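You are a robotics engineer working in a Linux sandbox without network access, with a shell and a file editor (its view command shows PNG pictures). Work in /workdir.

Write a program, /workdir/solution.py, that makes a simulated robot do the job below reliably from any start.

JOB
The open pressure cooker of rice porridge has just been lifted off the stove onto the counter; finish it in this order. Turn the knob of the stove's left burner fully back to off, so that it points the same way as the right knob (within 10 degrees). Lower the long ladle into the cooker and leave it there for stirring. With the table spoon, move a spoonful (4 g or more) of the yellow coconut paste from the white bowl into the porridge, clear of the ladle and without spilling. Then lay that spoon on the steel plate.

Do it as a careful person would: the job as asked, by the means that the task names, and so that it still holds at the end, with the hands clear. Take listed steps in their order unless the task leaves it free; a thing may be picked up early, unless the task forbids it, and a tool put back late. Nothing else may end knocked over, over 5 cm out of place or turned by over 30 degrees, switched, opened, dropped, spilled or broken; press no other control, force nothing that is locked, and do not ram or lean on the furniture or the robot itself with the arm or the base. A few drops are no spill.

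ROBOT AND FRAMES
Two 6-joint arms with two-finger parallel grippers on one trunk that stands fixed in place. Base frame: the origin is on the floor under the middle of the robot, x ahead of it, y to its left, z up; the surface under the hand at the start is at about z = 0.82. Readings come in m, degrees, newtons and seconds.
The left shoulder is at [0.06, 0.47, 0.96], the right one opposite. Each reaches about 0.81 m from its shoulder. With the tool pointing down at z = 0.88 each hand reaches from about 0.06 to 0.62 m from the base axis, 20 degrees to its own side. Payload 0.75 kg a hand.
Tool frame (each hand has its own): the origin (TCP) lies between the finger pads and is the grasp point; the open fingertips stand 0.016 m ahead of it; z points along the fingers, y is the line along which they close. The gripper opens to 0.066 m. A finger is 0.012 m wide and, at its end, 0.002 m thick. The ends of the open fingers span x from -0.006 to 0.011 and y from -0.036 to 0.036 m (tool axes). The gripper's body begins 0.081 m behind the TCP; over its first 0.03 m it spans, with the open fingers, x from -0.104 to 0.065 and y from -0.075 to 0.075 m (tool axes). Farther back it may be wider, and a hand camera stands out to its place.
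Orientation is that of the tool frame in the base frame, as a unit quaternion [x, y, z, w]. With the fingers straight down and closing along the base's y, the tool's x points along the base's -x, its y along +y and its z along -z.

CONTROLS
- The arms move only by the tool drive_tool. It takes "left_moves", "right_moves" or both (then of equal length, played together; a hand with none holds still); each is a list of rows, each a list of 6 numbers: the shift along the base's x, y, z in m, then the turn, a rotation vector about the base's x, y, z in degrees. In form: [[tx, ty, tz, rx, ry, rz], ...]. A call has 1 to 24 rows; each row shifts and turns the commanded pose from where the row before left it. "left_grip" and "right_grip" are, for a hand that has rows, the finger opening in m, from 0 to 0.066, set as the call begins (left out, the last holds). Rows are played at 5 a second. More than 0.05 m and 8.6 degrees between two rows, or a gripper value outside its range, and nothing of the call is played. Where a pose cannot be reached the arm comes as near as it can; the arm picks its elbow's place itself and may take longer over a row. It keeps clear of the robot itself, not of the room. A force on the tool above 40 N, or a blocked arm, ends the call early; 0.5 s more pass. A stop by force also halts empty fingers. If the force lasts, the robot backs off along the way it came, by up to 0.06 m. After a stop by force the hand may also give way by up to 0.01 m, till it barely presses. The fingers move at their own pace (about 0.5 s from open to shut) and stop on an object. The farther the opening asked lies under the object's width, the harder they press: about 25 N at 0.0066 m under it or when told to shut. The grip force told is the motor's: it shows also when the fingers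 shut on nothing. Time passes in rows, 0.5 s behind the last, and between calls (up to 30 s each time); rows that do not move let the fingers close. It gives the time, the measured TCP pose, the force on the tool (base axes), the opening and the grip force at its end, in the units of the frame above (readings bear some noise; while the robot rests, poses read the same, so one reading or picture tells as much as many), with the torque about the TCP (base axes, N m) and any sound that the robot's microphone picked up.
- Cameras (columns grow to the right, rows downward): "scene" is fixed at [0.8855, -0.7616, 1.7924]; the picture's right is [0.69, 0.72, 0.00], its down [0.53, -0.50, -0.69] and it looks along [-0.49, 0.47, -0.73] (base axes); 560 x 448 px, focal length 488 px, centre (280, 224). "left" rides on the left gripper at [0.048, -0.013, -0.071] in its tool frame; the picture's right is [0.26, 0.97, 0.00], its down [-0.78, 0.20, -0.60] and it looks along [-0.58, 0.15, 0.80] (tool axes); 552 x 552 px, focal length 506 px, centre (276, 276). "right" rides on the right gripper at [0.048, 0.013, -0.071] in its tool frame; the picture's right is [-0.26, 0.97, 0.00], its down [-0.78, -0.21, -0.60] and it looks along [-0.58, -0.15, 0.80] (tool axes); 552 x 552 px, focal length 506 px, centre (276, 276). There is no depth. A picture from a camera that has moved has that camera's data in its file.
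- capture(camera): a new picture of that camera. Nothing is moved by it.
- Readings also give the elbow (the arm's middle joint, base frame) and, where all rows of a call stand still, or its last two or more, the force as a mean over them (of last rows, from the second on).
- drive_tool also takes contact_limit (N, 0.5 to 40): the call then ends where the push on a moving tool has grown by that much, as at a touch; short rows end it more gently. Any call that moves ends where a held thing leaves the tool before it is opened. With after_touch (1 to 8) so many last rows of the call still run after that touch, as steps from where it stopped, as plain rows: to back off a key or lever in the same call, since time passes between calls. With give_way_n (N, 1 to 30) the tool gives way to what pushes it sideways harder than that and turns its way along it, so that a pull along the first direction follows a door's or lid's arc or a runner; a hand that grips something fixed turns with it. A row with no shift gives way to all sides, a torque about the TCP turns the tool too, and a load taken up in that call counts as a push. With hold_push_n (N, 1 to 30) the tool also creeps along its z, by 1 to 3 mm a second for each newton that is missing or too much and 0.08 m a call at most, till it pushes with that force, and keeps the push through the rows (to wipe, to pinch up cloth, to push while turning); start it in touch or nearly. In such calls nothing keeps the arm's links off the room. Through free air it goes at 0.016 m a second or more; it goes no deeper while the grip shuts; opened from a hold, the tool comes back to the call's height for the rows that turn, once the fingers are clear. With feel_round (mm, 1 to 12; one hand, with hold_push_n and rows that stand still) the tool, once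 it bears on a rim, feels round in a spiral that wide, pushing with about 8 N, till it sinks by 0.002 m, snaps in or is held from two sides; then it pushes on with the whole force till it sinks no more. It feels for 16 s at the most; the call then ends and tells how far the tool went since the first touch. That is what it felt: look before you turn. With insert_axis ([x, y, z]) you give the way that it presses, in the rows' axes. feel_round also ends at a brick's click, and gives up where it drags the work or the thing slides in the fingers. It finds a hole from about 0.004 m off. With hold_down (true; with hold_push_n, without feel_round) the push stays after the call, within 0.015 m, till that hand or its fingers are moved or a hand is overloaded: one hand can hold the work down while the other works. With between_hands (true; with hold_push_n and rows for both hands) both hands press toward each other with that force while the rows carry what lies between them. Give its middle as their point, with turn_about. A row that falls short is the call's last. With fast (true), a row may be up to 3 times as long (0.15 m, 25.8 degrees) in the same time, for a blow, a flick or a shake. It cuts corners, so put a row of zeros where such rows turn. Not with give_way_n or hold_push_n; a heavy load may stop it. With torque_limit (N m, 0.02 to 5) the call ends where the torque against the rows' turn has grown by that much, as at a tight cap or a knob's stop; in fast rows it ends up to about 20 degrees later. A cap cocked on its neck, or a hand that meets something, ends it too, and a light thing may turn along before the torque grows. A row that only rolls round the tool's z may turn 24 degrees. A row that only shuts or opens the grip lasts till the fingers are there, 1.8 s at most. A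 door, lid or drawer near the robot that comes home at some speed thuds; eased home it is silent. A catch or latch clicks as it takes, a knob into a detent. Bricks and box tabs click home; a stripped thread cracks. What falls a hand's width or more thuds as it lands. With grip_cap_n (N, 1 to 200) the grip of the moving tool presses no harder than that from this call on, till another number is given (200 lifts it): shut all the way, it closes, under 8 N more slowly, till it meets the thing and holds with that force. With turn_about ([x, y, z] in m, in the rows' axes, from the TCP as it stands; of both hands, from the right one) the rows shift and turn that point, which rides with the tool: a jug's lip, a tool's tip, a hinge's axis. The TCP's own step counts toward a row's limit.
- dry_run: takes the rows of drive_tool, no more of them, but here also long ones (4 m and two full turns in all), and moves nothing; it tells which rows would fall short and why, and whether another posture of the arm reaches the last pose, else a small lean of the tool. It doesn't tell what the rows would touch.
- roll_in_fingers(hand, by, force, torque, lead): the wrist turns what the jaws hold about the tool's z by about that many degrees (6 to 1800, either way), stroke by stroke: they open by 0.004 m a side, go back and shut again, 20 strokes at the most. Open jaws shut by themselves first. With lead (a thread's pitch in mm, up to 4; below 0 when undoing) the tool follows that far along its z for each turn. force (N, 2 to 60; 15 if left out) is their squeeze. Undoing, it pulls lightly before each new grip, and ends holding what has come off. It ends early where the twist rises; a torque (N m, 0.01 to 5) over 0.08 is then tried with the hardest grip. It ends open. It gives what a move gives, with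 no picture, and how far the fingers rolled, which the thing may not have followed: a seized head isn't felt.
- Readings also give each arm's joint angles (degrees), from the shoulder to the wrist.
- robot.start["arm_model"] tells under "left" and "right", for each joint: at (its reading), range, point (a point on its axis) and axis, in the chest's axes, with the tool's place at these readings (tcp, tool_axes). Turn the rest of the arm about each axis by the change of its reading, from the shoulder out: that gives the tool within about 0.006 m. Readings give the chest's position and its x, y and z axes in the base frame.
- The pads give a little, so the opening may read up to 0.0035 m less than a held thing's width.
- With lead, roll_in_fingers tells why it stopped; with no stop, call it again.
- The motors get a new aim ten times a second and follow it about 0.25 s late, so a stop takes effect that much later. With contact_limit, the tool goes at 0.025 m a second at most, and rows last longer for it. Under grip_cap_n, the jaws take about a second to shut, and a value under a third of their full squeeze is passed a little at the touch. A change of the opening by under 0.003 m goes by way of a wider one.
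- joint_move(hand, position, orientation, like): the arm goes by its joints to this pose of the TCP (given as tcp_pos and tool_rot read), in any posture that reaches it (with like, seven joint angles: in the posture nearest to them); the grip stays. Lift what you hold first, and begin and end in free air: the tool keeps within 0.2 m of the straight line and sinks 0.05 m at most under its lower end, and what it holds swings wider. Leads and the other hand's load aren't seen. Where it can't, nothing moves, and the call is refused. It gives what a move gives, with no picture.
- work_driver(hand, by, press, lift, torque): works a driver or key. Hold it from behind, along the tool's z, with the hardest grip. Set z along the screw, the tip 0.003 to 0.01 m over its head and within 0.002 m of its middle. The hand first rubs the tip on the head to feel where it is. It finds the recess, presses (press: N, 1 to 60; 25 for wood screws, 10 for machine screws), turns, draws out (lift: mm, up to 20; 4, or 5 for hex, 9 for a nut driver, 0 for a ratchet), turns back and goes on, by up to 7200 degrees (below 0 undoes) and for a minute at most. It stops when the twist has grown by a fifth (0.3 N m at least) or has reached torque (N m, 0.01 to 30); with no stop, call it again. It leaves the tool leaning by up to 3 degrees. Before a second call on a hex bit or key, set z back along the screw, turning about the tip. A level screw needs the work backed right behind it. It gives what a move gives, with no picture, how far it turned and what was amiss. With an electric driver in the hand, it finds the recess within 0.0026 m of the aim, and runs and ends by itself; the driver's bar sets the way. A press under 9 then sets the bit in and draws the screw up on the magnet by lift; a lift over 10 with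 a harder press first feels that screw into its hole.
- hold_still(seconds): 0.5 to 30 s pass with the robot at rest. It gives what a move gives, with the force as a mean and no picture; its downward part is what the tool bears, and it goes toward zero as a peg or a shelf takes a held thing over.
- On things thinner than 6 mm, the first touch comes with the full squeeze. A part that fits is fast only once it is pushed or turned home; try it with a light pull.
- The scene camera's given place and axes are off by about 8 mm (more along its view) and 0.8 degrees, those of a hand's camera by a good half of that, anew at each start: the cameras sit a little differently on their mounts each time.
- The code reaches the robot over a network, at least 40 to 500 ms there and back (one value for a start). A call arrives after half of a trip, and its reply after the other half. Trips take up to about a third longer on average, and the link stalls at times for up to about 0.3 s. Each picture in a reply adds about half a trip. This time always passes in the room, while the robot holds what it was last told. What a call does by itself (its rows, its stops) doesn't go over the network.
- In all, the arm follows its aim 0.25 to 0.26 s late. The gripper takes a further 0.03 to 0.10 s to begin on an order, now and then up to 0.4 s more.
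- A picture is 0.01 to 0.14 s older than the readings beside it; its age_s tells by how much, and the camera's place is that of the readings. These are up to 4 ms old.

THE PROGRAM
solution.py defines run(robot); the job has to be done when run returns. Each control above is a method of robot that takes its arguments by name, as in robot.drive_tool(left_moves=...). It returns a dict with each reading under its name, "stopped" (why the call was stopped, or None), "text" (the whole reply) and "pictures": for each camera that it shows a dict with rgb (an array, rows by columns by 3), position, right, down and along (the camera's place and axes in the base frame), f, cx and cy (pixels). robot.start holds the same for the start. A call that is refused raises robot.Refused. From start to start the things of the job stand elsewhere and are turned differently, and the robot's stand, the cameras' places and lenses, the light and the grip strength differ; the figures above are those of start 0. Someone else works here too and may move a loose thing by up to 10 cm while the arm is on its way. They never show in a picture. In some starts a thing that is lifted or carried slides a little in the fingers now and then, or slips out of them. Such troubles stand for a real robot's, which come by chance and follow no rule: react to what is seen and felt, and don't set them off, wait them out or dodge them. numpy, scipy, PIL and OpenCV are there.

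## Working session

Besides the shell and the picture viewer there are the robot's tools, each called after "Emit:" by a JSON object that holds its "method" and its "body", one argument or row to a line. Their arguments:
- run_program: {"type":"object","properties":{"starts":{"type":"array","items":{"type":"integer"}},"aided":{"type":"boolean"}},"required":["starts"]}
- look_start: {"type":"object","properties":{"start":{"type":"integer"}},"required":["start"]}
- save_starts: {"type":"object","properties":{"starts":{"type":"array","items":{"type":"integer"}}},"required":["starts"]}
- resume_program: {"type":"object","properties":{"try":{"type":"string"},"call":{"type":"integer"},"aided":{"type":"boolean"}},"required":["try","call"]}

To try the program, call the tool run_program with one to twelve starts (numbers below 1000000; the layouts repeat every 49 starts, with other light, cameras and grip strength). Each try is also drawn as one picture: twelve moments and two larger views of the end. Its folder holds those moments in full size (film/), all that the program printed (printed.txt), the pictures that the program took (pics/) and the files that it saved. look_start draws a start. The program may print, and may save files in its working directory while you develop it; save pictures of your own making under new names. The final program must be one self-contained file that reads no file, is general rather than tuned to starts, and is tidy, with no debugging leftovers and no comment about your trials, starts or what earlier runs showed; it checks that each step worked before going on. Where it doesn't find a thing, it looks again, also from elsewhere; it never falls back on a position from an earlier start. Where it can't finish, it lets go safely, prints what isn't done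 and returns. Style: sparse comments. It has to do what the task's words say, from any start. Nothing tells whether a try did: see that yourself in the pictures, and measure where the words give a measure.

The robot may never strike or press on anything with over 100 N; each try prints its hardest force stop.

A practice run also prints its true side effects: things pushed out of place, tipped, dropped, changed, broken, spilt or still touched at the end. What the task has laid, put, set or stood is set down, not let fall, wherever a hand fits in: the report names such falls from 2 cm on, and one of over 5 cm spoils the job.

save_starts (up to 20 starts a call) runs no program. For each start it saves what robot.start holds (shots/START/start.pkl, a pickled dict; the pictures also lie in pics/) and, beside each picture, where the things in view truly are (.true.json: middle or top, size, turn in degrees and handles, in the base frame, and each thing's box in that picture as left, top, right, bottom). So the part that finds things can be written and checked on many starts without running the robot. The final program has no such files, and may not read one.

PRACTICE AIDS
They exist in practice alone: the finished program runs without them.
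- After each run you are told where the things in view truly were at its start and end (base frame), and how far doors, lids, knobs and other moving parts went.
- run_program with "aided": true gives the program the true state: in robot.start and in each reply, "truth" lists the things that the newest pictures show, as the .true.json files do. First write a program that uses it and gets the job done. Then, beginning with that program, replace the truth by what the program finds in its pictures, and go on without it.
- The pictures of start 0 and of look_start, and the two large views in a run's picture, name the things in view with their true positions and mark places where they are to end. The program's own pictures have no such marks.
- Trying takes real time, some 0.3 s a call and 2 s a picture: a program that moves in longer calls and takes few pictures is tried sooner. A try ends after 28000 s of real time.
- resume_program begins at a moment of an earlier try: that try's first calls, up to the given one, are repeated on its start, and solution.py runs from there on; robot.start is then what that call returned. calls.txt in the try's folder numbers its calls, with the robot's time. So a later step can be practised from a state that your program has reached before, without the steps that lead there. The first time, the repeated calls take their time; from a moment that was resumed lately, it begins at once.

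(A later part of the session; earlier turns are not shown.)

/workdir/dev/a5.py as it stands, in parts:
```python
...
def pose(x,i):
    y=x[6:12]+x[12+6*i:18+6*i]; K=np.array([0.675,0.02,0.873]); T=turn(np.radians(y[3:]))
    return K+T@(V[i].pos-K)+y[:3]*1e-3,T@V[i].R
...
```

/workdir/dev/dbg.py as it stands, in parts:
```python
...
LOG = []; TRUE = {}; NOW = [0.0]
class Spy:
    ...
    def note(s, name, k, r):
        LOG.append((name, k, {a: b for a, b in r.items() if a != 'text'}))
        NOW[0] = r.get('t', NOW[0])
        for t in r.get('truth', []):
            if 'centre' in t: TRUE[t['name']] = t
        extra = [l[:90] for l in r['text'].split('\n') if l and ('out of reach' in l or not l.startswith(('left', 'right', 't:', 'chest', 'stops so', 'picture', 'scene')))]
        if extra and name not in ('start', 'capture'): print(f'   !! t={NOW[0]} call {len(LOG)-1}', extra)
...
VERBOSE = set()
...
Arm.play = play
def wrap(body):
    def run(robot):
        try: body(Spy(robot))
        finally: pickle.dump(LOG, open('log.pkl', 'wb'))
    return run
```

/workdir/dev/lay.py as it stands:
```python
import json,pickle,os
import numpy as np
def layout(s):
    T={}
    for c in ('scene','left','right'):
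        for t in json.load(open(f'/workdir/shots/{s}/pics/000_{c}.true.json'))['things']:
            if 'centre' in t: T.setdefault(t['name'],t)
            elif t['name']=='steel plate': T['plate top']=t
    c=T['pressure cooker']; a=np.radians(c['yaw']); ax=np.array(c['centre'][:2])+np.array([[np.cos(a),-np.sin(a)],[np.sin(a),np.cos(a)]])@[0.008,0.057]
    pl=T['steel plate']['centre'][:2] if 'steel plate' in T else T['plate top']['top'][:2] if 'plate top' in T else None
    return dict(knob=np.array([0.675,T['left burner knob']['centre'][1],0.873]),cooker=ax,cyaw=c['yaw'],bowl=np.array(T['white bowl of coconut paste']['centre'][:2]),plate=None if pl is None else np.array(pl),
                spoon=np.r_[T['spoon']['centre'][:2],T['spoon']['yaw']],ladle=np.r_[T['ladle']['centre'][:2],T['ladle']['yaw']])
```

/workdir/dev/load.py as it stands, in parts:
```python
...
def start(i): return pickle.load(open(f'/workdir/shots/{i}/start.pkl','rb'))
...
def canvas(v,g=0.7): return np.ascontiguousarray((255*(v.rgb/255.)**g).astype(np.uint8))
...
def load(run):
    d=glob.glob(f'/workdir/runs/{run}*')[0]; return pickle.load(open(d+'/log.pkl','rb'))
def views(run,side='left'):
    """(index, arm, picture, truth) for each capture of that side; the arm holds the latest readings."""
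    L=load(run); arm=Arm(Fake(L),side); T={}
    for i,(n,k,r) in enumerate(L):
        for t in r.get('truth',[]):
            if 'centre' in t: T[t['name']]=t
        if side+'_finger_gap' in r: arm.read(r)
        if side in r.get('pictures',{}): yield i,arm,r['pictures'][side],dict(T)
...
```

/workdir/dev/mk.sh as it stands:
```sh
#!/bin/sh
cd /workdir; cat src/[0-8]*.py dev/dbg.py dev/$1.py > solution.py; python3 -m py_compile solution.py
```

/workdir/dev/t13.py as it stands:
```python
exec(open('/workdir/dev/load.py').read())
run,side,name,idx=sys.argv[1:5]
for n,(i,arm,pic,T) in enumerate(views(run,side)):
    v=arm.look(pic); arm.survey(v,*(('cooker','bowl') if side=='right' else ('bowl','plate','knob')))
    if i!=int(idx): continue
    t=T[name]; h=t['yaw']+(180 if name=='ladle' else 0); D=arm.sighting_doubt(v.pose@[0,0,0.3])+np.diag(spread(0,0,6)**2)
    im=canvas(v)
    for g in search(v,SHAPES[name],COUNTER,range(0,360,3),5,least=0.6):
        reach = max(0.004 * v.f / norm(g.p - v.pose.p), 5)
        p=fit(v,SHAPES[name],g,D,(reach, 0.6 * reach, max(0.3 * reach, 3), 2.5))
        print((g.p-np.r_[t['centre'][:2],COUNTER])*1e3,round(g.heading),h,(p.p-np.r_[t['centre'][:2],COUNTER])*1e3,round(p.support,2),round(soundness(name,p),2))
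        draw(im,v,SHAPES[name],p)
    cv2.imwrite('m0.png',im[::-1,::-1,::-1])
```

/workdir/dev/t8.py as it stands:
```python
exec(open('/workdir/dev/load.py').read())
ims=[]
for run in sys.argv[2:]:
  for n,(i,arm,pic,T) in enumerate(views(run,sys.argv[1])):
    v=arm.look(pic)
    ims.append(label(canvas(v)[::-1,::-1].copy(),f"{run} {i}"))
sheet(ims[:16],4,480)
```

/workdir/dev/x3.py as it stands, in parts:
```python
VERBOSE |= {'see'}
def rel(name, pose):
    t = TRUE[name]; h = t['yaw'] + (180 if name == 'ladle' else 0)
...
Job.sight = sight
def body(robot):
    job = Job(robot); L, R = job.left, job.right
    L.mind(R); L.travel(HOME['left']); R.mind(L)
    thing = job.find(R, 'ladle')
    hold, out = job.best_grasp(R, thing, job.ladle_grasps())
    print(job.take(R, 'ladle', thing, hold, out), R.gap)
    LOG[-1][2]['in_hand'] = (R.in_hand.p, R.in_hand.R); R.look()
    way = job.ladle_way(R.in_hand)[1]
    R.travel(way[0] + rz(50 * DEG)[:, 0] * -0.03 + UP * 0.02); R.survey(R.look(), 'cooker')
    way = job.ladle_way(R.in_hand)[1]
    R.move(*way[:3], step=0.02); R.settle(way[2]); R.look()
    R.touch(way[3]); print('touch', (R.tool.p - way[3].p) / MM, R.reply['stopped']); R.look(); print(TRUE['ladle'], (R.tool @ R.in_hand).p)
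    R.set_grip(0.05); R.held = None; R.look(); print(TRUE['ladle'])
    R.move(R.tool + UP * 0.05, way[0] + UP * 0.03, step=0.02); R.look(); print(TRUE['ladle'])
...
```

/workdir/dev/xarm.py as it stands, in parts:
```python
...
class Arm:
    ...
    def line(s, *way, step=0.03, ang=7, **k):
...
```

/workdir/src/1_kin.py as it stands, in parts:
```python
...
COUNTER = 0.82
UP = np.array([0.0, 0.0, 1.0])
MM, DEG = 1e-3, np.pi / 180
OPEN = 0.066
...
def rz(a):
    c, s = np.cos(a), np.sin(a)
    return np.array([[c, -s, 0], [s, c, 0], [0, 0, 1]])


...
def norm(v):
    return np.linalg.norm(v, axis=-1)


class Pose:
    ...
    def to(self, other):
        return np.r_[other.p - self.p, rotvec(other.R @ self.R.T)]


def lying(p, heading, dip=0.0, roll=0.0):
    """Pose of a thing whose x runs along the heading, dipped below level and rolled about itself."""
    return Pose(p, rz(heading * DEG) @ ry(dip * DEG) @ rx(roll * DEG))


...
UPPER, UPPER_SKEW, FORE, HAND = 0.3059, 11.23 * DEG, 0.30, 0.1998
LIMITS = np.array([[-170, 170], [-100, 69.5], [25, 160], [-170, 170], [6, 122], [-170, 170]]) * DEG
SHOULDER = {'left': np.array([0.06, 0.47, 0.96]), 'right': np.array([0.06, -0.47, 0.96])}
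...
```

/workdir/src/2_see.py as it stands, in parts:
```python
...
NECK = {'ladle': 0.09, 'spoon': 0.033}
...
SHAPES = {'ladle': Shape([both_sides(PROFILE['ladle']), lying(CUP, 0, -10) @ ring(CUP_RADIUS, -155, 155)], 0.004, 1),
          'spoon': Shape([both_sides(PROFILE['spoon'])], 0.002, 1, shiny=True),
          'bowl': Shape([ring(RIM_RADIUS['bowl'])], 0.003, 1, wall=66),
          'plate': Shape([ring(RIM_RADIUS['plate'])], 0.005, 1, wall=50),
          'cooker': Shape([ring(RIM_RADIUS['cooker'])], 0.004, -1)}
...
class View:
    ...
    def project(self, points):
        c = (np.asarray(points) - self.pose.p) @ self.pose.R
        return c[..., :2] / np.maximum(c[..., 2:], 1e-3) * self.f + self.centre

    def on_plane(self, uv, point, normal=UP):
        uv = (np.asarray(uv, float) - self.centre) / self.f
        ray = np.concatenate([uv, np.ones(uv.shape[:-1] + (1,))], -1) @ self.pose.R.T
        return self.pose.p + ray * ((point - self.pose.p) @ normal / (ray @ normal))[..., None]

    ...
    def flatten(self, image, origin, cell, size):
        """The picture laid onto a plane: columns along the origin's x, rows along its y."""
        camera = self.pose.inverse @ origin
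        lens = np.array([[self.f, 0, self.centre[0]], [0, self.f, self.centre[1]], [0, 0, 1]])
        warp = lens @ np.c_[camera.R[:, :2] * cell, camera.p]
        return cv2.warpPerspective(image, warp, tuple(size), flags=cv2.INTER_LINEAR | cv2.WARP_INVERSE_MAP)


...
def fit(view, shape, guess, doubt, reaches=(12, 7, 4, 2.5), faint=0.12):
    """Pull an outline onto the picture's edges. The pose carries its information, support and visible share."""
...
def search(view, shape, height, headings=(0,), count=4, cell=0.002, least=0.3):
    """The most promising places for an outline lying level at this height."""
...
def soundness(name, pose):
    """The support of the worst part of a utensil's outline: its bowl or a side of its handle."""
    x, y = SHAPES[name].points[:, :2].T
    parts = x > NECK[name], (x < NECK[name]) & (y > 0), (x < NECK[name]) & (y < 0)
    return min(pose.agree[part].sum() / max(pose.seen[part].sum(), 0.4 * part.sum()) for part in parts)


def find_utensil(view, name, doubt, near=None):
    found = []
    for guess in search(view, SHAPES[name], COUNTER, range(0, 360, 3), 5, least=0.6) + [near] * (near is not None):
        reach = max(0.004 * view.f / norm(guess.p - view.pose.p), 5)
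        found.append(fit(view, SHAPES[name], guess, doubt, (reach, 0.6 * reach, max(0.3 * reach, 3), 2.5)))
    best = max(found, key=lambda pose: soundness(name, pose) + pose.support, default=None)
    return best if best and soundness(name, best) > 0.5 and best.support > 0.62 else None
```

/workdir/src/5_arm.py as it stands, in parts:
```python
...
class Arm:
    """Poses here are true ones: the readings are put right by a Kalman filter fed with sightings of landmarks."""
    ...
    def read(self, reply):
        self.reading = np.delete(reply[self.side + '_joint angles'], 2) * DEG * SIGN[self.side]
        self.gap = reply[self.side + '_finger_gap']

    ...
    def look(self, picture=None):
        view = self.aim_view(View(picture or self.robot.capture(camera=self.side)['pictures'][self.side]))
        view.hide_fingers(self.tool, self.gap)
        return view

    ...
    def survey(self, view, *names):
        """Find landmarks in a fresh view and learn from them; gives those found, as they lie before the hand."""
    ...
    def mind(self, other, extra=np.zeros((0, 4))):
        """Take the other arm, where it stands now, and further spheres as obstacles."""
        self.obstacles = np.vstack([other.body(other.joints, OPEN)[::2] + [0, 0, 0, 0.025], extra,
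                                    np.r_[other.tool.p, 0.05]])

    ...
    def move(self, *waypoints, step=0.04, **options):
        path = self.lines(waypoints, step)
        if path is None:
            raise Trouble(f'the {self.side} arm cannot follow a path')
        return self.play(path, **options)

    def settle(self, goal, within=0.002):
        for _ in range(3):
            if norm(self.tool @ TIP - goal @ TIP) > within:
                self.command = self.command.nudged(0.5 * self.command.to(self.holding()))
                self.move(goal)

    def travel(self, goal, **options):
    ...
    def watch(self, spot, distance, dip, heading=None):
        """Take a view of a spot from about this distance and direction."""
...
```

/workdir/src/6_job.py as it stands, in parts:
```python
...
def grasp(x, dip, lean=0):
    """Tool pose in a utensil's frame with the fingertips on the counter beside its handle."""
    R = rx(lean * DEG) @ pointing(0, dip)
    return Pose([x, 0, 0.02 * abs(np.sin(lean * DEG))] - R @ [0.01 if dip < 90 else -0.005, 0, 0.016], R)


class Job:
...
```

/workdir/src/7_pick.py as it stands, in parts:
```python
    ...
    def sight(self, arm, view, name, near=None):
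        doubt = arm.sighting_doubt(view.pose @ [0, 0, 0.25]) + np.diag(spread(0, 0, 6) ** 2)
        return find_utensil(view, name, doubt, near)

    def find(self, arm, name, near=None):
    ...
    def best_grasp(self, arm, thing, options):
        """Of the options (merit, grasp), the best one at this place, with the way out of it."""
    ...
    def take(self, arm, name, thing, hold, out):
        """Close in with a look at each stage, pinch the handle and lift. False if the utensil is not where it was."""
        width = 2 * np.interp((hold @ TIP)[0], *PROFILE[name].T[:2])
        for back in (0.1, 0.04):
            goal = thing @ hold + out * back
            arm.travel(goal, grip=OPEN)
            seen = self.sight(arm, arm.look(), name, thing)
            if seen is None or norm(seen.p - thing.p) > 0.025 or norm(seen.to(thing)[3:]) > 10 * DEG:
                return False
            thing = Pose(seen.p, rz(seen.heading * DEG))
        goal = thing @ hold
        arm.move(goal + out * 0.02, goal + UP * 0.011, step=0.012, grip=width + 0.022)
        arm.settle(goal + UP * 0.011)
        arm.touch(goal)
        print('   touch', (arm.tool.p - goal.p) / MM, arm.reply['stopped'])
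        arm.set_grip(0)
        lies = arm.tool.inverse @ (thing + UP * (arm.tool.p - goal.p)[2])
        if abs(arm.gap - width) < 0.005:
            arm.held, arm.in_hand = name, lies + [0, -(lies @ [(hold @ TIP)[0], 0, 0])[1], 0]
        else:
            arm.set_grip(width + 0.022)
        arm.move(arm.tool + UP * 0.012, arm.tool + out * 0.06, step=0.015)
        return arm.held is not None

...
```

Emit:
{"method": "run_program", "body": {
  "starts": [5,1,17],
  "aided": true
}}

```text
start 5: the program crashed; ended at 3 s after 1 calls; force stops 0; side effects: none; picture: runs/023_start5/film.png
truly, at the start (base frame, m): left burner knob middle [0.666, 0.02, 0.873], turned to 90.0 degrees (shut 0.0, open 180.0); ladle middle [0.298, -0.397, 0.825], turned -89.0 degrees; pressure cooker middle [0.432, -0.177, 0.89], turned 0.0 degrees; spoon middle [0.269, 0.115, 0.829], turned -86.0 degrees; white bowl of coconut paste middle [0.47, 0.13, 0.85], turned -90.0 degrees; steel plate top [0.357, 0.365, 0.821], turned 96.0 degrees; steel plate middle [0.357, 0.365, 0.83], turned 96.0 degrees
truly, at the end (base frame, m): left burner knob middle [0.666, 0.02, 0.873], turned to 90.0 degrees (shut 0.0, open 180.0); ladle middle [0.298, -0.397, 0.825], turned -89.0 degrees; pressure cooker middle [0.432, -0.177, 0.89], turned 0.0 degrees; spoon middle [0.269, 0.115, 0.829], turned -86.0 degrees; white bowl of coconut paste middle [0.47, 0.13, 0.85], turned -90.0 degrees; steel plate top [0.357, 0.365, 0.821], turned 96.0 degrees; steel plate middle [0.357, 0.365, 0.83], turned 96.0 degrees; steel bowl middle [0.585, 0.51, 0.845], turned -90.0 degrees
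truly, parts that move: left burner knob turns from 0 (shut) to 180 (open) degrees: 90 at the start, 90 to 90 on the way, 90 at the end
 see l t=0.0 #0 bowl:[-4.3 -7.8 -0.9]s0.86 plate:[ 3.8 -8.1  1. ]s1.00 knob:[ -8.2 -12.8  -0.7]s1.00 ang 88.3/90.0 missing [] [ 0.1  0.   0.  -0.1  0.3 -2.1  0. ]
 see r t=0.0 #0 cooker:[-5.2 -0.7 -0.4]s0.97 missing [] [-0.  -0.6 -0.3  2.   1.1  0.1 -0. ]
Traceback (most recent call last):
  File "solution.py", line 1030, in run
    try: body(Spy(robot))
         ~~~~^^^^^^^^^^^^
  File "solution.py", line 1046, in body
    thing = job.find(R, 'ladle')
  File "solution.py", line 917, in find
    for heading, spot in itertools.product((toward, toward / 3), [near.p] * (near is not None) + spots):
                                                                  ^^^^^^
AttributeError: 'NoneType' object has no attribute 'p'

start 1: the program crashed; ended at 3 s after 1 calls; force stops 0; side effects: none; picture: runs/023_start1/film.png
truly, at the start (base frame, m): left burner knob middle [0.666, 0.02, 0.873], turned to 90.0 degrees (shut 0.0, open 180.0); ladle middle [0.301, -0.163, 0.825], turned 88.0 degrees; pressure cooker middle [0.476, -0.243, 0.89], turned 5.0 degrees; spoon middle [0.292, 0.101, 0.829], turned 155.0 degrees; white bowl of coconut paste middle [0.488, 0.166, 0.85], turned 96.0 degrees; steel plate top [0.386, 0.447, 0.821], turned -92.0 degrees
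truly, at the end (base frame, m): left burner knob middle [0.666, 0.02, 0.873], turned to 90.0 degrees (shut 0.0, open 180.0); ladle middle [0.301, -0.163, 0.825], turned 88.0 degrees; pressure cooker middle [0.476, -0.243, 0.89], turned 5.0 degrees; spoon middle [0.292, 0.101, 0.829], turned 155.0 degrees; white bowl of coconut paste middle [0.488, 0.166, 0.85], turned 96.0 degrees; steel plate top [0.386, 0.447, 0.821], turned -92.0 degrees; steel plate middle [0.386, 0.447, 0.83], turned -92.0 degrees; steel bowl middle [0.585, 0.51, 0.845], turned -90.0 degrees
truly, parts that move: left burner knob turns from 0 (shut) to 180 (open) degrees: 90 at the start, 90 to 90 on the way, 90 at the end
 see l t=0.0 #0 bowl:[-5.2 -7.4  1.6]s1.00 knob:[ 1.9 -4.8  0.3]s1.00 ang 88.5/90.0 missing ['plate'] [ 0.1  0.2  0.1 -4.9 -0.1 -1.8  0. ]
 see r t=0.0 #0 cooker:[ -2.9 -18.5  -0.9]s0.90 missing [] [-0.  -0.8 -0.5  0.9  0.8  0.2 -0. ]
Traceback (most recent call last):
  File "solution.py", line 1030, in run
    try: body(Spy(robot))
         ~~~~^^^^^^^^^^^^
  File "solution.py", line 1046, in body
    thing = job.find(R, 'ladle')
  File "solution.py", line 917, in find
    for heading, spot in itertools.product((toward, toward / 3), [near.p] * (near is not None) + spots):
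                                                                  ^^^^^^
AttributeError: 'NoneType' object has no attribute 'p'

start 17: the program crashed; ended at 3 s after 1 calls; force stops 0; side effects: none; picture: runs/023_start17/film.png
truly, at the start (base frame, m): left burner knob middle [0.666, -0.03, 0.873], turned to 90.0 degrees (shut 0.0, open 180.0); ladle middle [0.298, -0.447, 0.825], turned -89.0 degrees; pressure cooker middle [0.432, -0.227, 0.89], turned 0.0 degrees; spoon middle [0.312, 0.061, 0.829], turned 22.0 degrees; white bowl of coconut paste middle [0.496, 0.071, 0.85], turned -10.0 degrees; steel plate top [0.378, 0.302, 0.821], turned -11.0 degrees; steel plate middle [0.378, 0.302, 0.83], turned -11.0 degrees
truly, at the end (base frame, m): left burner knob middle [0.666, -0.03, 0.873], turned to 90.0 degrees (shut 0.0, open 180.0); ladle middle [0.298, -0.447, 0.825], turned -89.0 degrees; pressure cooker middle [0.432, -0.227, 0.89], turned 0.0 degrees; spoon middle [0.312, 0.061, 0.829], turned 22.0 degrees; white bowl of coconut paste middle [0.496, 0.071, 0.85], turned -10.0 degrees; steel plate top [0.378, 0.302, 0.821], turned -11.0 degrees; steel plate middle [0.378, 0.302, 0.83], turned -11.0 degrees; steel bowl middle [0.585, 0.46, 0.845], turned -90.0 degrees
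truly, parts that move: left burner knob turns from 0 (shut) to 180 (open) degrees: 90 at the start, 90 to 90 on the way, 90 at the end
 see l t=0.0 #0 bowl:[-1.9 -2.8 -2.1]s1.00 plate:[-7.7 -8.3  1.8]s1.00 knob:[ 0.4  1.  -0.2]s1.00 ang 89.6/90.0 missing [] [ 0.   0.1  0.  -3.3 -1.1 -0.9  0. ]
 see r t=0.0 #0 cooker:[-3.7 -3.8 -0.5]s0.99 missing [] [ 0.  -0.2 -0.1 -0.8  1.9 -0.3 -0. ]
Traceback (most recent call last):
  File "solution.py", line 1030, in run
    try: body(Spy(robot))
         ~~~~^^^^^^^^^^^^
  File "solution.py", line 1046, in body
    thing = job.find(R, 'ladle')
  File "solution.py", line 917, in find
    for heading, spot in itertools.product((toward, toward / 3), [near.p] * (near is not None) + spots):
                                                                  ^^^^^^
AttributeError: 'NoneType' object has no attribute 'p'
```

```bash
cd /workdir; python3 - <<'E'
s=open('src/7_pick.py').read()
s=s.replace("[near.p] * (near is not None) + spots","([near.p] if near else []) + spots")
open('src/7_pick.py','w').write(s)
s=open('src/2_see.py').read()
s=s.replace("[near] * (near is not None)","([near] if near else [])")
open('src/2_see.py','w').write(s)
s=open('src/1_kin.py').read()
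s=s.replace("[6, 122], [-170, 170]]","[6, 123], [-173, 173]]")
open('src/1_kin.py','w').write(s)
E
dev/mk.sh x3
```

```text
(no output)
```

Emit:
{"method": "run_program", "body": {
  "starts": [5],
  "aided": true
}}

```text
start 5: the program crashed; ended at 9 s after 5 calls; force stops 0; side effects: none; picture: runs/024_start5/film.png
truly, at the start (base frame, m): left burner knob middle [0.666, 0.02, 0.873], turned to 90.0 degrees (shut 0.0, open 180.0); ladle middle [0.298, -0.397, 0.825], turned -89.0 degrees; pressure cooker middle [0.432, -0.177, 0.89], turned 0.0 degrees; spoon middle [0.269, 0.115, 0.829], turned -86.0 degrees; white bowl of coconut paste middle [0.47, 0.13, 0.85], turned -90.0 degrees; steel plate top [0.357, 0.365, 0.821], turned 96.0 degrees; steel plate middle [0.357, 0.365, 0.83], turned 96.0 degrees
truly, at the end (base frame, m): left burner knob middle [0.666, 0.02, 0.873], turned to 90.0 degrees (shut 0.0, open 180.0); ladle middle [0.298, -0.397, 0.825], turned -89.0 degrees; pressure cooker middle [0.432, -0.177, 0.89], turned 0.0 degrees; spoon middle [0.269, 0.115, 0.829], turned -86.0 degrees; white bowl of coconut paste middle [0.47, 0.13, 0.85], turned -90.0 degrees; steel plate top [0.357, 0.365, 0.821], turned 96.0 degrees; steel plate middle [0.357, 0.365, 0.83], turned 96.0 degrees; right burner knob middle [0.666, -0.291, 0.873], turned to 0.0 degrees (shut 0.0, open 180.0); steel bowl middle [0.585, 0.51, 0.845], turned -90.0 degrees
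truly, parts that move: left burner knob turns from 0 (shut) to 180 (open) degrees: 90 at the start, 90 to 90 on the way, 90 at the end; right burner knob turns from 0 (shut) to 180 (open) degrees: 0 at the start, 0 to 0 on the way, 0 at the end
 see l t=0.0 #0 bowl:[-4.3 -7.8 -0.9]s0.86 plate:[ 3.8 -8.1  1. ]s1.00 knob:[ -8.2 -12.8  -0.7]s1.00 ang 88.3/90.0 missing [] [ 0.1  0.   0.  -0.1  0.3 -2.1  0. ]
 see r t=0.0 #0 cooker:[-5.2 -0.7 -0.4]s0.97 missing [] [-0.  -0.6 -0.3  2.   1.1  0.1 -0. ]
 see r t=5.4 #3  missing ['cooker', 'bowl', 'plate'] [-0.  -0.6 -0.3  2.   1.1  0.1 -0. ]
 ladle t=5.4 #3 [2.  7.2 9.6] -0.5 s0.97/0.87 share 1.00 tilt [-0.  -0.1]
 ladle t=9.0 #5 None
False 0.0661
Traceback (most recent call last):
  File "solution.py", line 1030, in run
    try: body(Spy(robot))
         ~~~~^^^^^^^^^^^^
  File "solution.py", line 1049, in body
    LOG[-1][2]['in_hand'] = (R.in_hand.p, R.in_hand.R); R.look()
                             ^^^^^^^^^^^
AttributeError: 'NoneType' object has no attribute 'p'
```

```bash
cd /workdir/dev; sed -i 's/sheet(ims\[:16\],4,480)/sheet(ims[:20],4 if len(ims)<13 else 5,400)/' t8.py; python3 t8.py right 024_start5; python3 t13.py 024_start5 right ladle 5; cp m0.png m1.png; python3 t8.py right 024_start5
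```

```text
[-36. 281.   0.] -96 91.0 [-39.24 273.93   5.63] 0.02 0.0
[-34. 563.   0.] -96 91.0 [-23.98 563.83  -3.18] 0.34 0.18
[ 16. 255.   0.] -99 91.0 [ 20.34 251.69   4.08] 0.06 0.0
[-36. 265.   0.] -96 91.0 [-26.75 297.9  -22.66] 0.1 0.0
[222. 695.   0.] -99 91.0 [217.36 691.18   1.85] 0.06 0.0
```

View /workdir/dev/m0.png

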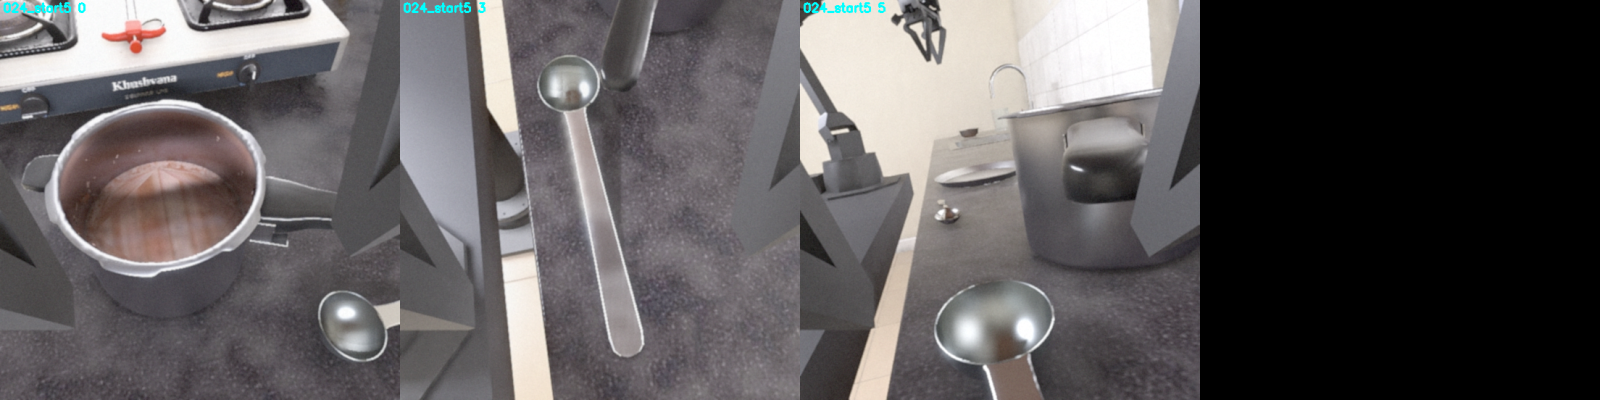

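```bash
cd /workdir; python3 - <<'E'
s=open('src/2_see.py').read()
s=s[:s.index('def find_utensil')]+'''def best_fit(view, name, guesses, doubt):
    found = []
    for guess in guesses:
        reach = max(0.004 * view.f / norm(guess @ [0.03, 0, 0] - view.pose.p), 5)
        found.append(fit(view, SHAPES[name], guess, doubt, (reach, 0.6 * reach, max(0.3 * reach, 3), 2.5)))
    best = max(found, key=lambda pose: soundness(name, pose) + pose.support, default=None)
    return best if best and soundness(name, best) > 0.5 and best.support > 0.62 else None
'''
open('src/2_see.py','w').write(s)
s=open('src/7_pick.py').read()
s=s.replace('''        return find_utensil(view, name, doubt, near)
''','''        if near:
            guesses = [near @ Pose(np.array(shift) * MM) for shift in itertools.product([0], (0, -4, 4, -8, 8), (0, -4, 4))]
        else:
            guesses = search(view, SHAPES[name], COUNTER, range(0, 360, 3), 5, least=0.6)
        return best_fit(view, name, guesses, doubt)
''')
s=s.replace('''        for back in (0.1, 0.04):
            goal = thing @ hold + out * back
            arm.travel(goal, grip=OPEN)
            seen = self.sight(arm, arm.look(), name, thing)
            if seen is None or norm(seen.p - thing.p) > 0.025 or norm(seen.to(thing)[3:]) > 10 * DEG:
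                return False
            thing = Pose(seen.p, rz(seen.heading * DEG))
        goal = thing @ hold
        arm.move(goal + out * 0.02, goal + UP * 0.011, step=0.012, grip=width + 0.022)
''','''        view = arm.watch(thing @ [NECK[name] - 0.03, 0, 0], 0.21, 50, thing.heading)
        for near in (False, True):
            if near:
                arm.travel(thing @ hold + out * 0.09, grip=OPEN)
                arm.move(thing @ hold + out * 0.025, step=0.02)
                view = arm.look()
            seen = view and self.sight(arm, view, name, near and thing)
            if not seen or norm(seen.p - thing.p) > 0.025 or norm(seen.to(thing)[3:]) > 10 * DEG:
                return False
            thing = lying(seen.p, seen.heading)
        goal = thing @ hold
        arm.move(goal + UP * 0.011, step=0.012, grip=width + 0.022)
''')
open('src/7_pick.py','w').write(s)
E
dev/mk.sh x3
```

```text
(no output)
```

Emit:
{"method": "run_program", "body": {
  "starts": [5],
  "aided": true
}}

```text
start 5: the program ran to its end; ended at 34 s after 26 calls; force stops 0; side effects: the machine was left at fault (leak stove); picture: runs/025_start5/film.png
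truly, at the start (base frame, m): left burner knob middle [0.666, 0.02, 0.873], turned to 90.0 degrees (shut 0.0, open 180.0); ladle middle [0.298, -0.397, 0.825], turned -89.0 degrees; pressure cooker middle [0.432, -0.177, 0.89], turned 0.0 degrees; spoon middle [0.269, 0.115, 0.829], turned -86.0 degrees; white bowl of coconut paste middle [0.47, 0.13, 0.85], turned -90.0 degrees; steel plate top [0.357, 0.365, 0.821], turned 96.0 degrees; steel plate middle [0.357, 0.365, 0.83], turned 96.0 degrees
truly, at the end (base frame, m): left burner knob middle [0.666, 0.02, 0.873], turned to 90.0 degrees (shut 0.0, open 180.0); ladle middle [0.397, -0.175, 0.936], turned -129.0 degrees; pressure cooker middle [0.432, -0.177, 0.89], turned 0.0 degrees; spoon middle [0.269, 0.115, 0.829], turned -86.0 degrees; white bowl of coconut paste middle [0.47, 0.13, 0.85], turned -90.0 degrees; steel plate top [0.357, 0.365, 0.821], turned 96.0 degrees; steel plate middle [0.357, 0.365, 0.83], turned 96.0 degrees; right burner knob middle [0.666, -0.291, 0.873], turned to 0.0 degrees (shut 0.0, open 180.0); lighter button middle [0.716, -0.132, 0.916], slid to -0.0 (shut 0.0, open 0.014); steel bowl middle [0.585, 0.51, 0.845], turned -90.0 degrees; gas lighter middle [0.805, -0.139, 0.915], turned -94.0 degrees
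truly, parts that move: left burner knob turns from 0 (shut) to 180 (open) degrees: 90 at the start, 90 to 90 on the way, 90 at the end; right burner knob turns from 0 (shut) to 180 (open) degrees: 0 at the start, 0 to 0 on the way, 0 at the end; lighter button slides from 0 (shut) to 14 (open) mm: -0 at the start, -0 to -0 on the way, -0 at the end
 see l t=0.0 #0 bowl:[-4.3 -7.8 -0.9]s0.86 plate:[ 3.8 -8.1  1. ]s1.00 knob:[ -8.2 -12.8  -0.7]s1.00 ang 88.3/90.0 missing [] [ 0.1  0.   0.  -0.1  0.3 -2.1  0. ]
 see r t=0.0 #0 cooker:[-5.2 -0.7 -0.4]s0.97 missing [] [-0.  -0.6 -0.3  2.   1.1  0.1 -0. ]
 see r t=5.4 #3  missing ['cooker', 'bowl', 'plate'] [-0.  -0.6 -0.3  2.   1.1  0.1 -0. ]
 ladle t=5.4 #3 [1.5 7.4 9.3] -0.4 s0.98/0.91 share 1.00 tilt [-0.1 -0.1]
 ladle t=8.7 #5 [-0.6  5.9  3.2] -1.0 s0.95/0.87 share 0.69 tilt [ 0.6 -0.1]
 ladle t=12.9 #8 [1.7 5.4 4.3] -0.8 s0.67/0.55 share 0.54 tilt [1.1 0.4]
   !! t=15.8 call 10 ['stopped in row 5 (right hand): the force on the tool changed by as much as was asked; the ']
   touch [ 0.6 -0.1  0.9] stopped in row 5 (right hand): the force on the tool changed by as much as was asked; the commanded pose now lies on the row's line, as far along as the tool got
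True 0.0239
 see r t=21.7 #15  missing ['cooker'] [-0.  -0.6 -0.3  2.   1.1  0.1 -0. ]
   !! t=26.9 call 19 ['stopped in row 6 (right hand): the force on the tool changed by as much as was asked; the ']
   !! t=28.2 call 20 ['stopped in row 2 (right hand): the force on the tool changed by as much as was asked; the ']
   !! t=29.3 call 21 ['stopped in row 1 (right hand): the force on the tool changed by as much as was asked; the ']
touch [-3.6 -3.5 10.9] stopped in row 1 (right hand): the force on the tool changed by as much as was asked; the commanded pose now lies on the row's line, as far along as the tool got
{'name': 'ladle', 'centre': [0.397, -0.175, 0.936], 'size': [0.318, 0.068, 0.05], 'yaw': -129.0, 'tilt': 42, 'foot_top_z': [0.811, 1.061]} [ 0.4 -0.2  0.9]
{'name': 'ladle', 'centre': [0.397, -0.175, 0.936], 'size': [0.318, 0.068, 0.05], 'yaw': -129.0, 'tilt': 42, 'foot_top_z': [0.811, 1.061]}
{'name': 'ladle', 'centre': [0.397, -0.175, 0.936], 'size': [0.318, 0.068, 0.05], 'yaw': -129.0, 'tilt': 42, 'foot_top_z': [0.811, 1.061]}
```

```bash
cd /workdir/dev; python3 t8.py right 025_start5; python3 - <<'E'
exec(open('/workdir/dev/load.py').read())
L=load('025_start5')
for i,(n,k,r) in enumerate(L):
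    if 'right_force' in r and i>8: print(i,n,r['t'],np.array(r['right_tcp_pos'])*1e3,r['right_force'],r['right_finger_gap'],[t['centre']+[t['yaw'],t['tilt']] for t in r.get('truth',[]) if t['name']=='ladle'])
E
```

```text
9 drive_tool 14.1 [ 294.4 -386.3  847.3] [-3.7, -1.2, 5.4] 0.046 [[0.298, -0.397, 0.825, -89.0, 10]]
10 drive_tool 15.8 [ 294.4 -387.   836.8] [0.8, -2.4, -1.1] 0.046 [[0.298, -0.397, 0.825, -89.0, 10]]
11 drive_tool 17.1 [ 292.9 -387.1  836.8] [2.4, -1.3, 0.7] 0.0239 [[0.297, -0.397, 0.825, -89.0, 10]]
12 drive_tool 18.7 [ 292.1 -387.8  895.1] [1.0, 1.8, -12.0] 0.0239 [[0.295, -0.397, 0.884, -88.0, 9]]
14 drive_tool 21.7 [ 343.9 -237.  1053.4] [-8.8, -6.9, -4.8] 0.0239 [[0.336, -0.247, 1.043, -129.0, 5]]
16 drive_tool 24.0 [ 406.3 -162.1  957.1] [-11.8, -12.5, -4.8] 0.0239 [[0.395, -0.175, 0.955, -130.0, 36]]
17 drive_tool 24.8 [ 406.  -163.6  956.4] [-15.0, -12.1, -5.4] 0.0243 [[0.395, -0.177, 0.955, -129.0, 37]]
19 drive_tool 26.9 [ 407.8 -161.9  936. ] [-0.6, -1.0, -4.1] 0.0243 [[0.397, -0.175, 0.936, -129.0, 42]]
20 drive_tool 28.2 [ 407.7 -162.   936. ] [4.7, 2.9, 2.9] 0.0243 [[0.397, -0.175, 0.936, -129.0, 42]]
21 drive_tool 29.3 [ 407.4 -162.3  936.2] [-9.4, -9.3, -5.1] 0.0243 [[0.397, -0.175, 0.936, -129.0, 42]]
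23 drive_tool 31.6 [ 407.4 -162.7  936.2] [3.0, 3.6, 1.9] 0.0505 [[0.397, -0.175, 0.936, -129.0, 42]]
25 drive_tool 34.1 [ 363.4 -212.  1055.6] [10.3, 10.6, 5.5] 0.0505 [[0.397, -0.175, 0.936, -129.0, 42]]
```

View /workdir/dev/m0.png

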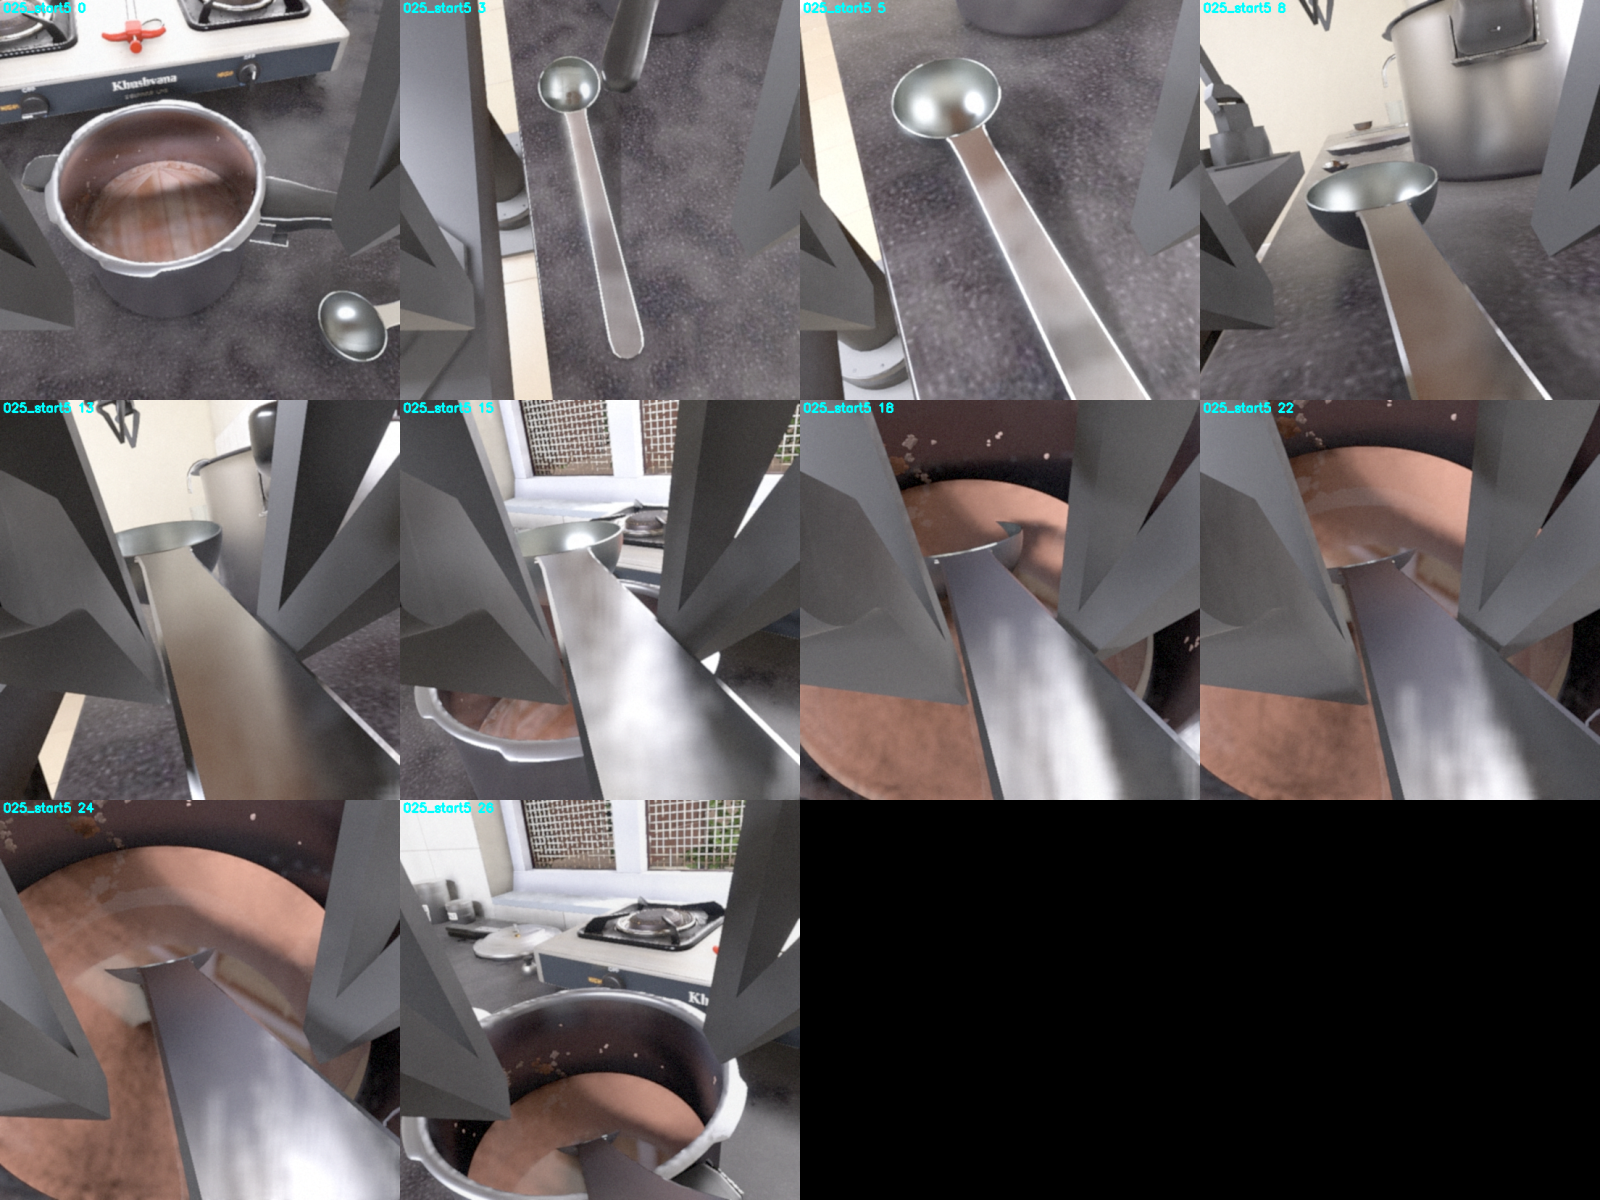

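```bash
cd /workdir/dev; grep -l -i scoop e*.py x*.py; sed -n 1,200p e8.py | cut -c1-220 | tail -32; tail -22 e9.py | cut -c1-220; python3 -c "
import json
for t in json.load(open('/workdir/shots/5/pics/000_left.true.json'))['things']: print(t)" | cut -c1-330
```

```text
def run(robot):
    L = Arm(robot, 'left', [0.1,-0.6,0.41,0.05,0.05,-4.62]); Rt = Arm(robot, 'right'); A = (L, Rt)
    Rt.swing(np.array([0.30,-0.27,1.12]), frame(75,40))
    for yaw in (0,-90):
        L.swing(np.array([0.36,0.16,1.04]), frame(yaw,90), grip=0.0 if yaw==0 else 0.04); L.still(2); pic(robot,'right',A)
def run(robot):
    r = robot.drive_tool(left_moves=[[-0.006,0.010,0,0,0,0],[-0.01,0.008,0.003,0,0,0],[-0.02,0.01,0.01,0,0,0],[-0.03,0.02,0.03,0,0,0]])
    print(thing(r,'left burner knob')['now'], r['t'])
    robot.hold_still(seconds=15)
{'name': 'left burner knob', 'centre': [0.666, 0.02, 0.873], 'handles': [[0.656, 0.02, 0.873]], 'moves': 'turns', 'axis': [-1.0, 0.0, 0.0], 'pivot': [0.674, 0.02, 0.873], 'now': 90.0, 'shut_open': [0.0, 180.0], 'box': [31, 368, 74, 405]}
{'name': 'ladle', 'centre': [0.298, -0.397, 0.825], 'size': [0.318, 0.068, 0.05], 'yaw': -89.0, 'tilt': 10, 'foot_top_z': [0.774, 0.876]}
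{'name': 'pressure cooker', 'centre': [0.432, -0.177, 0.89], 'size': [0.215, 0.367, 0.14], 'yaw': 0.0, 'tilt': 0, 'foot_top_z': [0.82, 0.96], 'box': [0, 57, 28, 299]}
{'name': 'spoon', 'centre': [0.269, 0.115, 0.829], 'size': [0.189, 0.039, 0.018], 'yaw': -86.0, 'tilt': 0, 'foot_top_z': [0.82, 0.838], 'handles': [[0.267, 0.141, 0.828]], 'box': [304, 0, 403, 28]}
{'name': 'white bowl of coconut paste', 'centre': [0.47, 0.13, 0.85], 'size': [0.132, 0.132, 0.059], 'yaw': -90.0, 'tilt': 0, 'foot_top_z': [0.82, 0.879], 'box': [129, 183, 291, 323]}
{'name': 'steel plate', 'top': [0.357, 0.365, 0.821], 'size': [0.116, 0.116], 'yaw': 96.0}
{'name': 'steel plate', 'centre': [0.357, 0.365, 0.83], 'size': [0.208, 0.208, 0.02], 'yaw': 96.0, 'tilt': 0, 'foot_top_z': [0.82, 0.84], 'box': [391, 80, 552, 289]}
```

```bash
cd /workdir/dev; cat > t15.py <<'E'
exec(open('/workdir/dev/load.py').read())
ims=[]
for run,idx in (('022_start5',29),('022_start17',28)):
  for n,(i,arm,pic,T) in enumerate(views(run,'left')):
    v=arm.look(pic); f=arm.survey(v,'bowl','plate','knob')
    if i!=idx: continue
    c=arm.places['bowl'].copy(); c[2]=COUNTER; d=c-v.pose.p; h=np.degrees(np.arctan2(d[1],d[0]))
    P=Pose(c,rz(h*DEG)@np.array([[0,0,-1.],[-1,0,0],[0,1,0]]))
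    im=v.flatten(canvas(v),P@Pose([-.08,-.01,0]),0.0002,(800,400))[::-1].copy()
    for x in range(0,800,50): cv2.line(im,(x,0),(x,400),(0,200,0) if x!=400 else (255,0,0),1)
    for y in range(0,400,50): cv2.line(im,(0,y),(800,y),(0,200,0) if y!=350 else (255,0,0),1)
    print(v.pose.p-c); ims.append(im)
cv2.imwrite('m0.png',np.hstack(ims)[...,::-1])
E
python3 t15.py
```

```text
[-0.37  0.05  0.09]
[-0.35  0.06  0.09]
```

View /workdir/dev/m0.png

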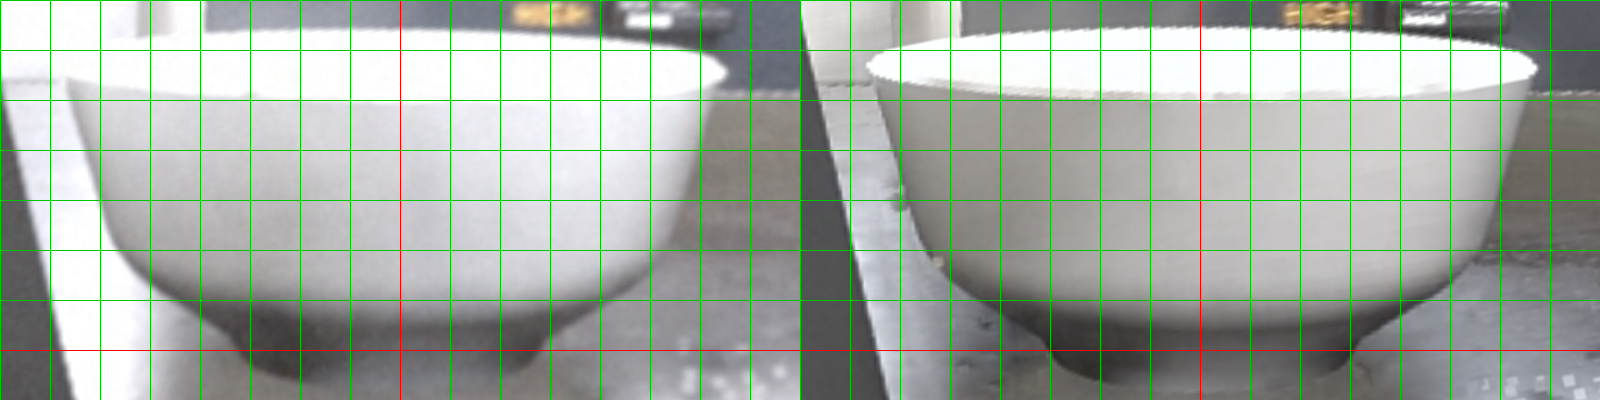

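```bash
cd /workdir/dev; cat > t16.py <<'E'
exec(open('/workdir/dev/load.py').read())
from scipy.optimize import least_squares
def paste(v,pose):
    b=cv2.GaussianBlur((v.rgb[...,:2].min(2)-v.rgb[...,2])/(v.rgb[...,1]+20),(0,0),1)
    m=np.uint8((b>0.13)&(v.free>0)); 
    n,l=cv2.connectedComponents(m); uv=np.int32(v.project(pose.p-UP*0.025)); k=l[uv[1],uv[0]]
    c=max(cv2.findContours(np.uint8(l==k),0,1)[0],key=len)[:,0].astype(float)
    top=v.on_plane(c,pose.p); c=c[norm(top[:,:2]-pose.p[:2])<0.058]
    s=least_squares(lambda x: norm(v.on_plane(c,pose.p-UP*x[0]*1e-3)[:,:2]-pose.p[:2])*1e3-x[1],[30,48],loss='soft_l1',f_scale=.4)
    return s.x, np.std(s.fun)
for i in range(0,24):
    S=start(i)
    class F: start=S
    arm=Arm(F,'left'); v=arm.look(S['pictures']['left']); f=arm.survey(v,'bowl','plate','knob')
    if 'bowl' in f and f['bowl'].share>0.4:
        try: print(i,paste(v,f['bowl']))
        except Exception as e: print(i,'x')
E
python3 t16.py 2>&1 | sed 's/np.float64//'
```

```text
numpy/_core/_methods.py:222: RuntimeWarning: Degrees of freedom <= 0 for slice
  ret = _var(a, axis=axis, dtype=dtype, out=out, ddof=ddof,
numpy/_core/_methods.py:180: RuntimeWarning: invalid value encountered in divide
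  arrmean = um.true_divide(arrmean, div, out=arrmean,
numpy/_core/_methods.py:214: RuntimeWarning: invalid value encountered in scalar divide
  ret = ret.dtype.type(ret / rcount)
1 (array([30., 48.]), (nan))
2 (array([49.99, 73.18]), (2.009002823554343))
3 (array([36.08, 60.76]), (1.9674029260898445))
4 (array([19.52, 47.65]), (2.3146558465372786))
5 (array([31.53, 54.86]), (0.714814281077956))
6 (array([30.14, 54.06]), (0.4317005671876387))
7 (array([32.55, 62.16]), (2.3346058296378187))
8 (array([29.82, 55.53]), (1.5709126334381849))
9 (array([25.65, 54.03]), (1.6147430412786217))
10 (array([28.2 , 53.65]), (0.9797476047791087))
11 (array([27.08, 55.09]), (2.223876049281161))
12 (array([28.87, 54.4 ]), (1.0515261909203426))
13 (array([25.23, 55.06]), (2.2821901371346685))
14 (array([31.8 , 56.93]), (1.5232770359615808))
15 (array([29.42, 54.35]), (0.6237649788933171))
16 (array([27.52, 56.08]), (2.0855152536466917))
17 (array([29.75, 55.34]), (0.8672359235516676))
18 (array([29.9 , 54.19]), (0.7021495922752383))
19 (array([30.59, 54.74]), (1.0645518536973566))
20 (array([34.75, 58.13]), (1.235614500731613))
21 (array([31.26, 56.72]), (1.6062252082490474))
22 (array([30.55, 54.48]), (0.5975040494578547))
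23 (array([29.02, 55.32]), (1.21953072939351))
```

```bash
cd /workdir; cat >> src/7_pick.py <<'E'

    # ---- the spoon

    def spoon_at(self, point, heading, pitch=0, roll=0):
        """Tool pose that has the middle of the spoon's bowl at a point."""
        return lying(point, heading, pitch, roll) @ Pose(-SCOOP) @ self.left.in_hand.inverse

    def spoon_grasps(self):
        return [(-0.4 * abs(x + 45) - 0.4 * abs(dip - 48), grasp(x * MM, dip))
                for x, dip in itertools.product((-45, -39), (48, 52, 56))]
E
sed -i 's/^CUP, CUP_RADIUS = .*/CUP, CUP_RADIUS, SCOOP = np.array([0.124, 0, 0.036]), 0.0345, np.array([0.062, 0, 0.0136])/' src/2_see.py
python3 - <<'E'
s=open('/workdir/dev/x3.py').read()
head=s[:s.index('def body')]
d=open('/workdir/dev/dbg.py').read()
d=d.replace("def wrap(body):",head.replace("VERBOSE |= {'see'}\n","")+"def wrap(body):")
d=d.replace("and ('out of reach' in l or","and 'changed by as much' not in l and ('out of reach' in l or")
open('/workdir/dev/dbg.py','w').write(d)
open('/workdir/dev/x3.py','w').write("VERBOSE |= {'see'}\n"+s[s.index('def body'):])
E
cat > dev/x4.py <<'E'
VERBOSE |= {'see'}
def true_scoop():
    t = TRUE['spoon']; return t['centre'], t['yaw'], t['tilt']
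def body(robot):
    job = Job(robot); L, R = job.left, job.right
    L.mind(R)
    L.survey(L.watch(L.places['bowl'], 0.25, 55), 'bowl', 'knob')
    thing = job.find(L, 'spoon')
    hold, out = job.best_grasp(L, thing, job.spoon_grasps())
    print(job.take(L, 'spoon', thing, hold, out), L.gap)
    def rep(s):
        e = L.tool @ L.in_hand; print(s, len(LOG) - 1, true_scoop(), e @ [0, 0, 0.009] * 1e3, round(e.heading), round(-np.degrees(np.arcsin(e.R[2, 0]))), 'F', L.reply['left_force'])
        LOG[-1][2]['in_hand'] = (L.in_hand.p, L.in_hand.R); LOG[-1][2]['state'] = L.state.copy()
    L.look(); rep('lift')
    B = L.places['bowl']; h = -42; u = rz(h * DEG)[:, 0]
    def at(s, z, p): return job.spoon_at(np.r_[(L.places['bowl'] + u * s * MM)[:2], z], h, p)
    L.travel(at(-90, 0.99, 5)); L.survey(L.look(), 'bowl'); rep('far')
    L.travel(at(-10, 0.95, 20)); L.survey(L.look(), 'bowl'); rep('near')
    R.mind(L); R.watch(B + UP * 0.02, 0.27, 45, 55)
    L.move(at(-16, 0.90, 38), at(-16, 0.878, 40), step=0.015); L.settle(at(-16, 0.878, 40)); L.look(); R.look(); rep('entry')
    L.move(at(-8, 0.855, 38), at(12, 0.850, 28), step=0.006, rest=1); R.look(); rep('deep')
    L.move(at(15, 0.857, 22), at(15, 0.869, 14), at(12, 0.887, 5), at(5, 0.91, 0), step=0.008); L.look(); R.look(); rep('out')
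run = wrap(body)
E
dev/mk.sh x4
```

```text
(no output)
```

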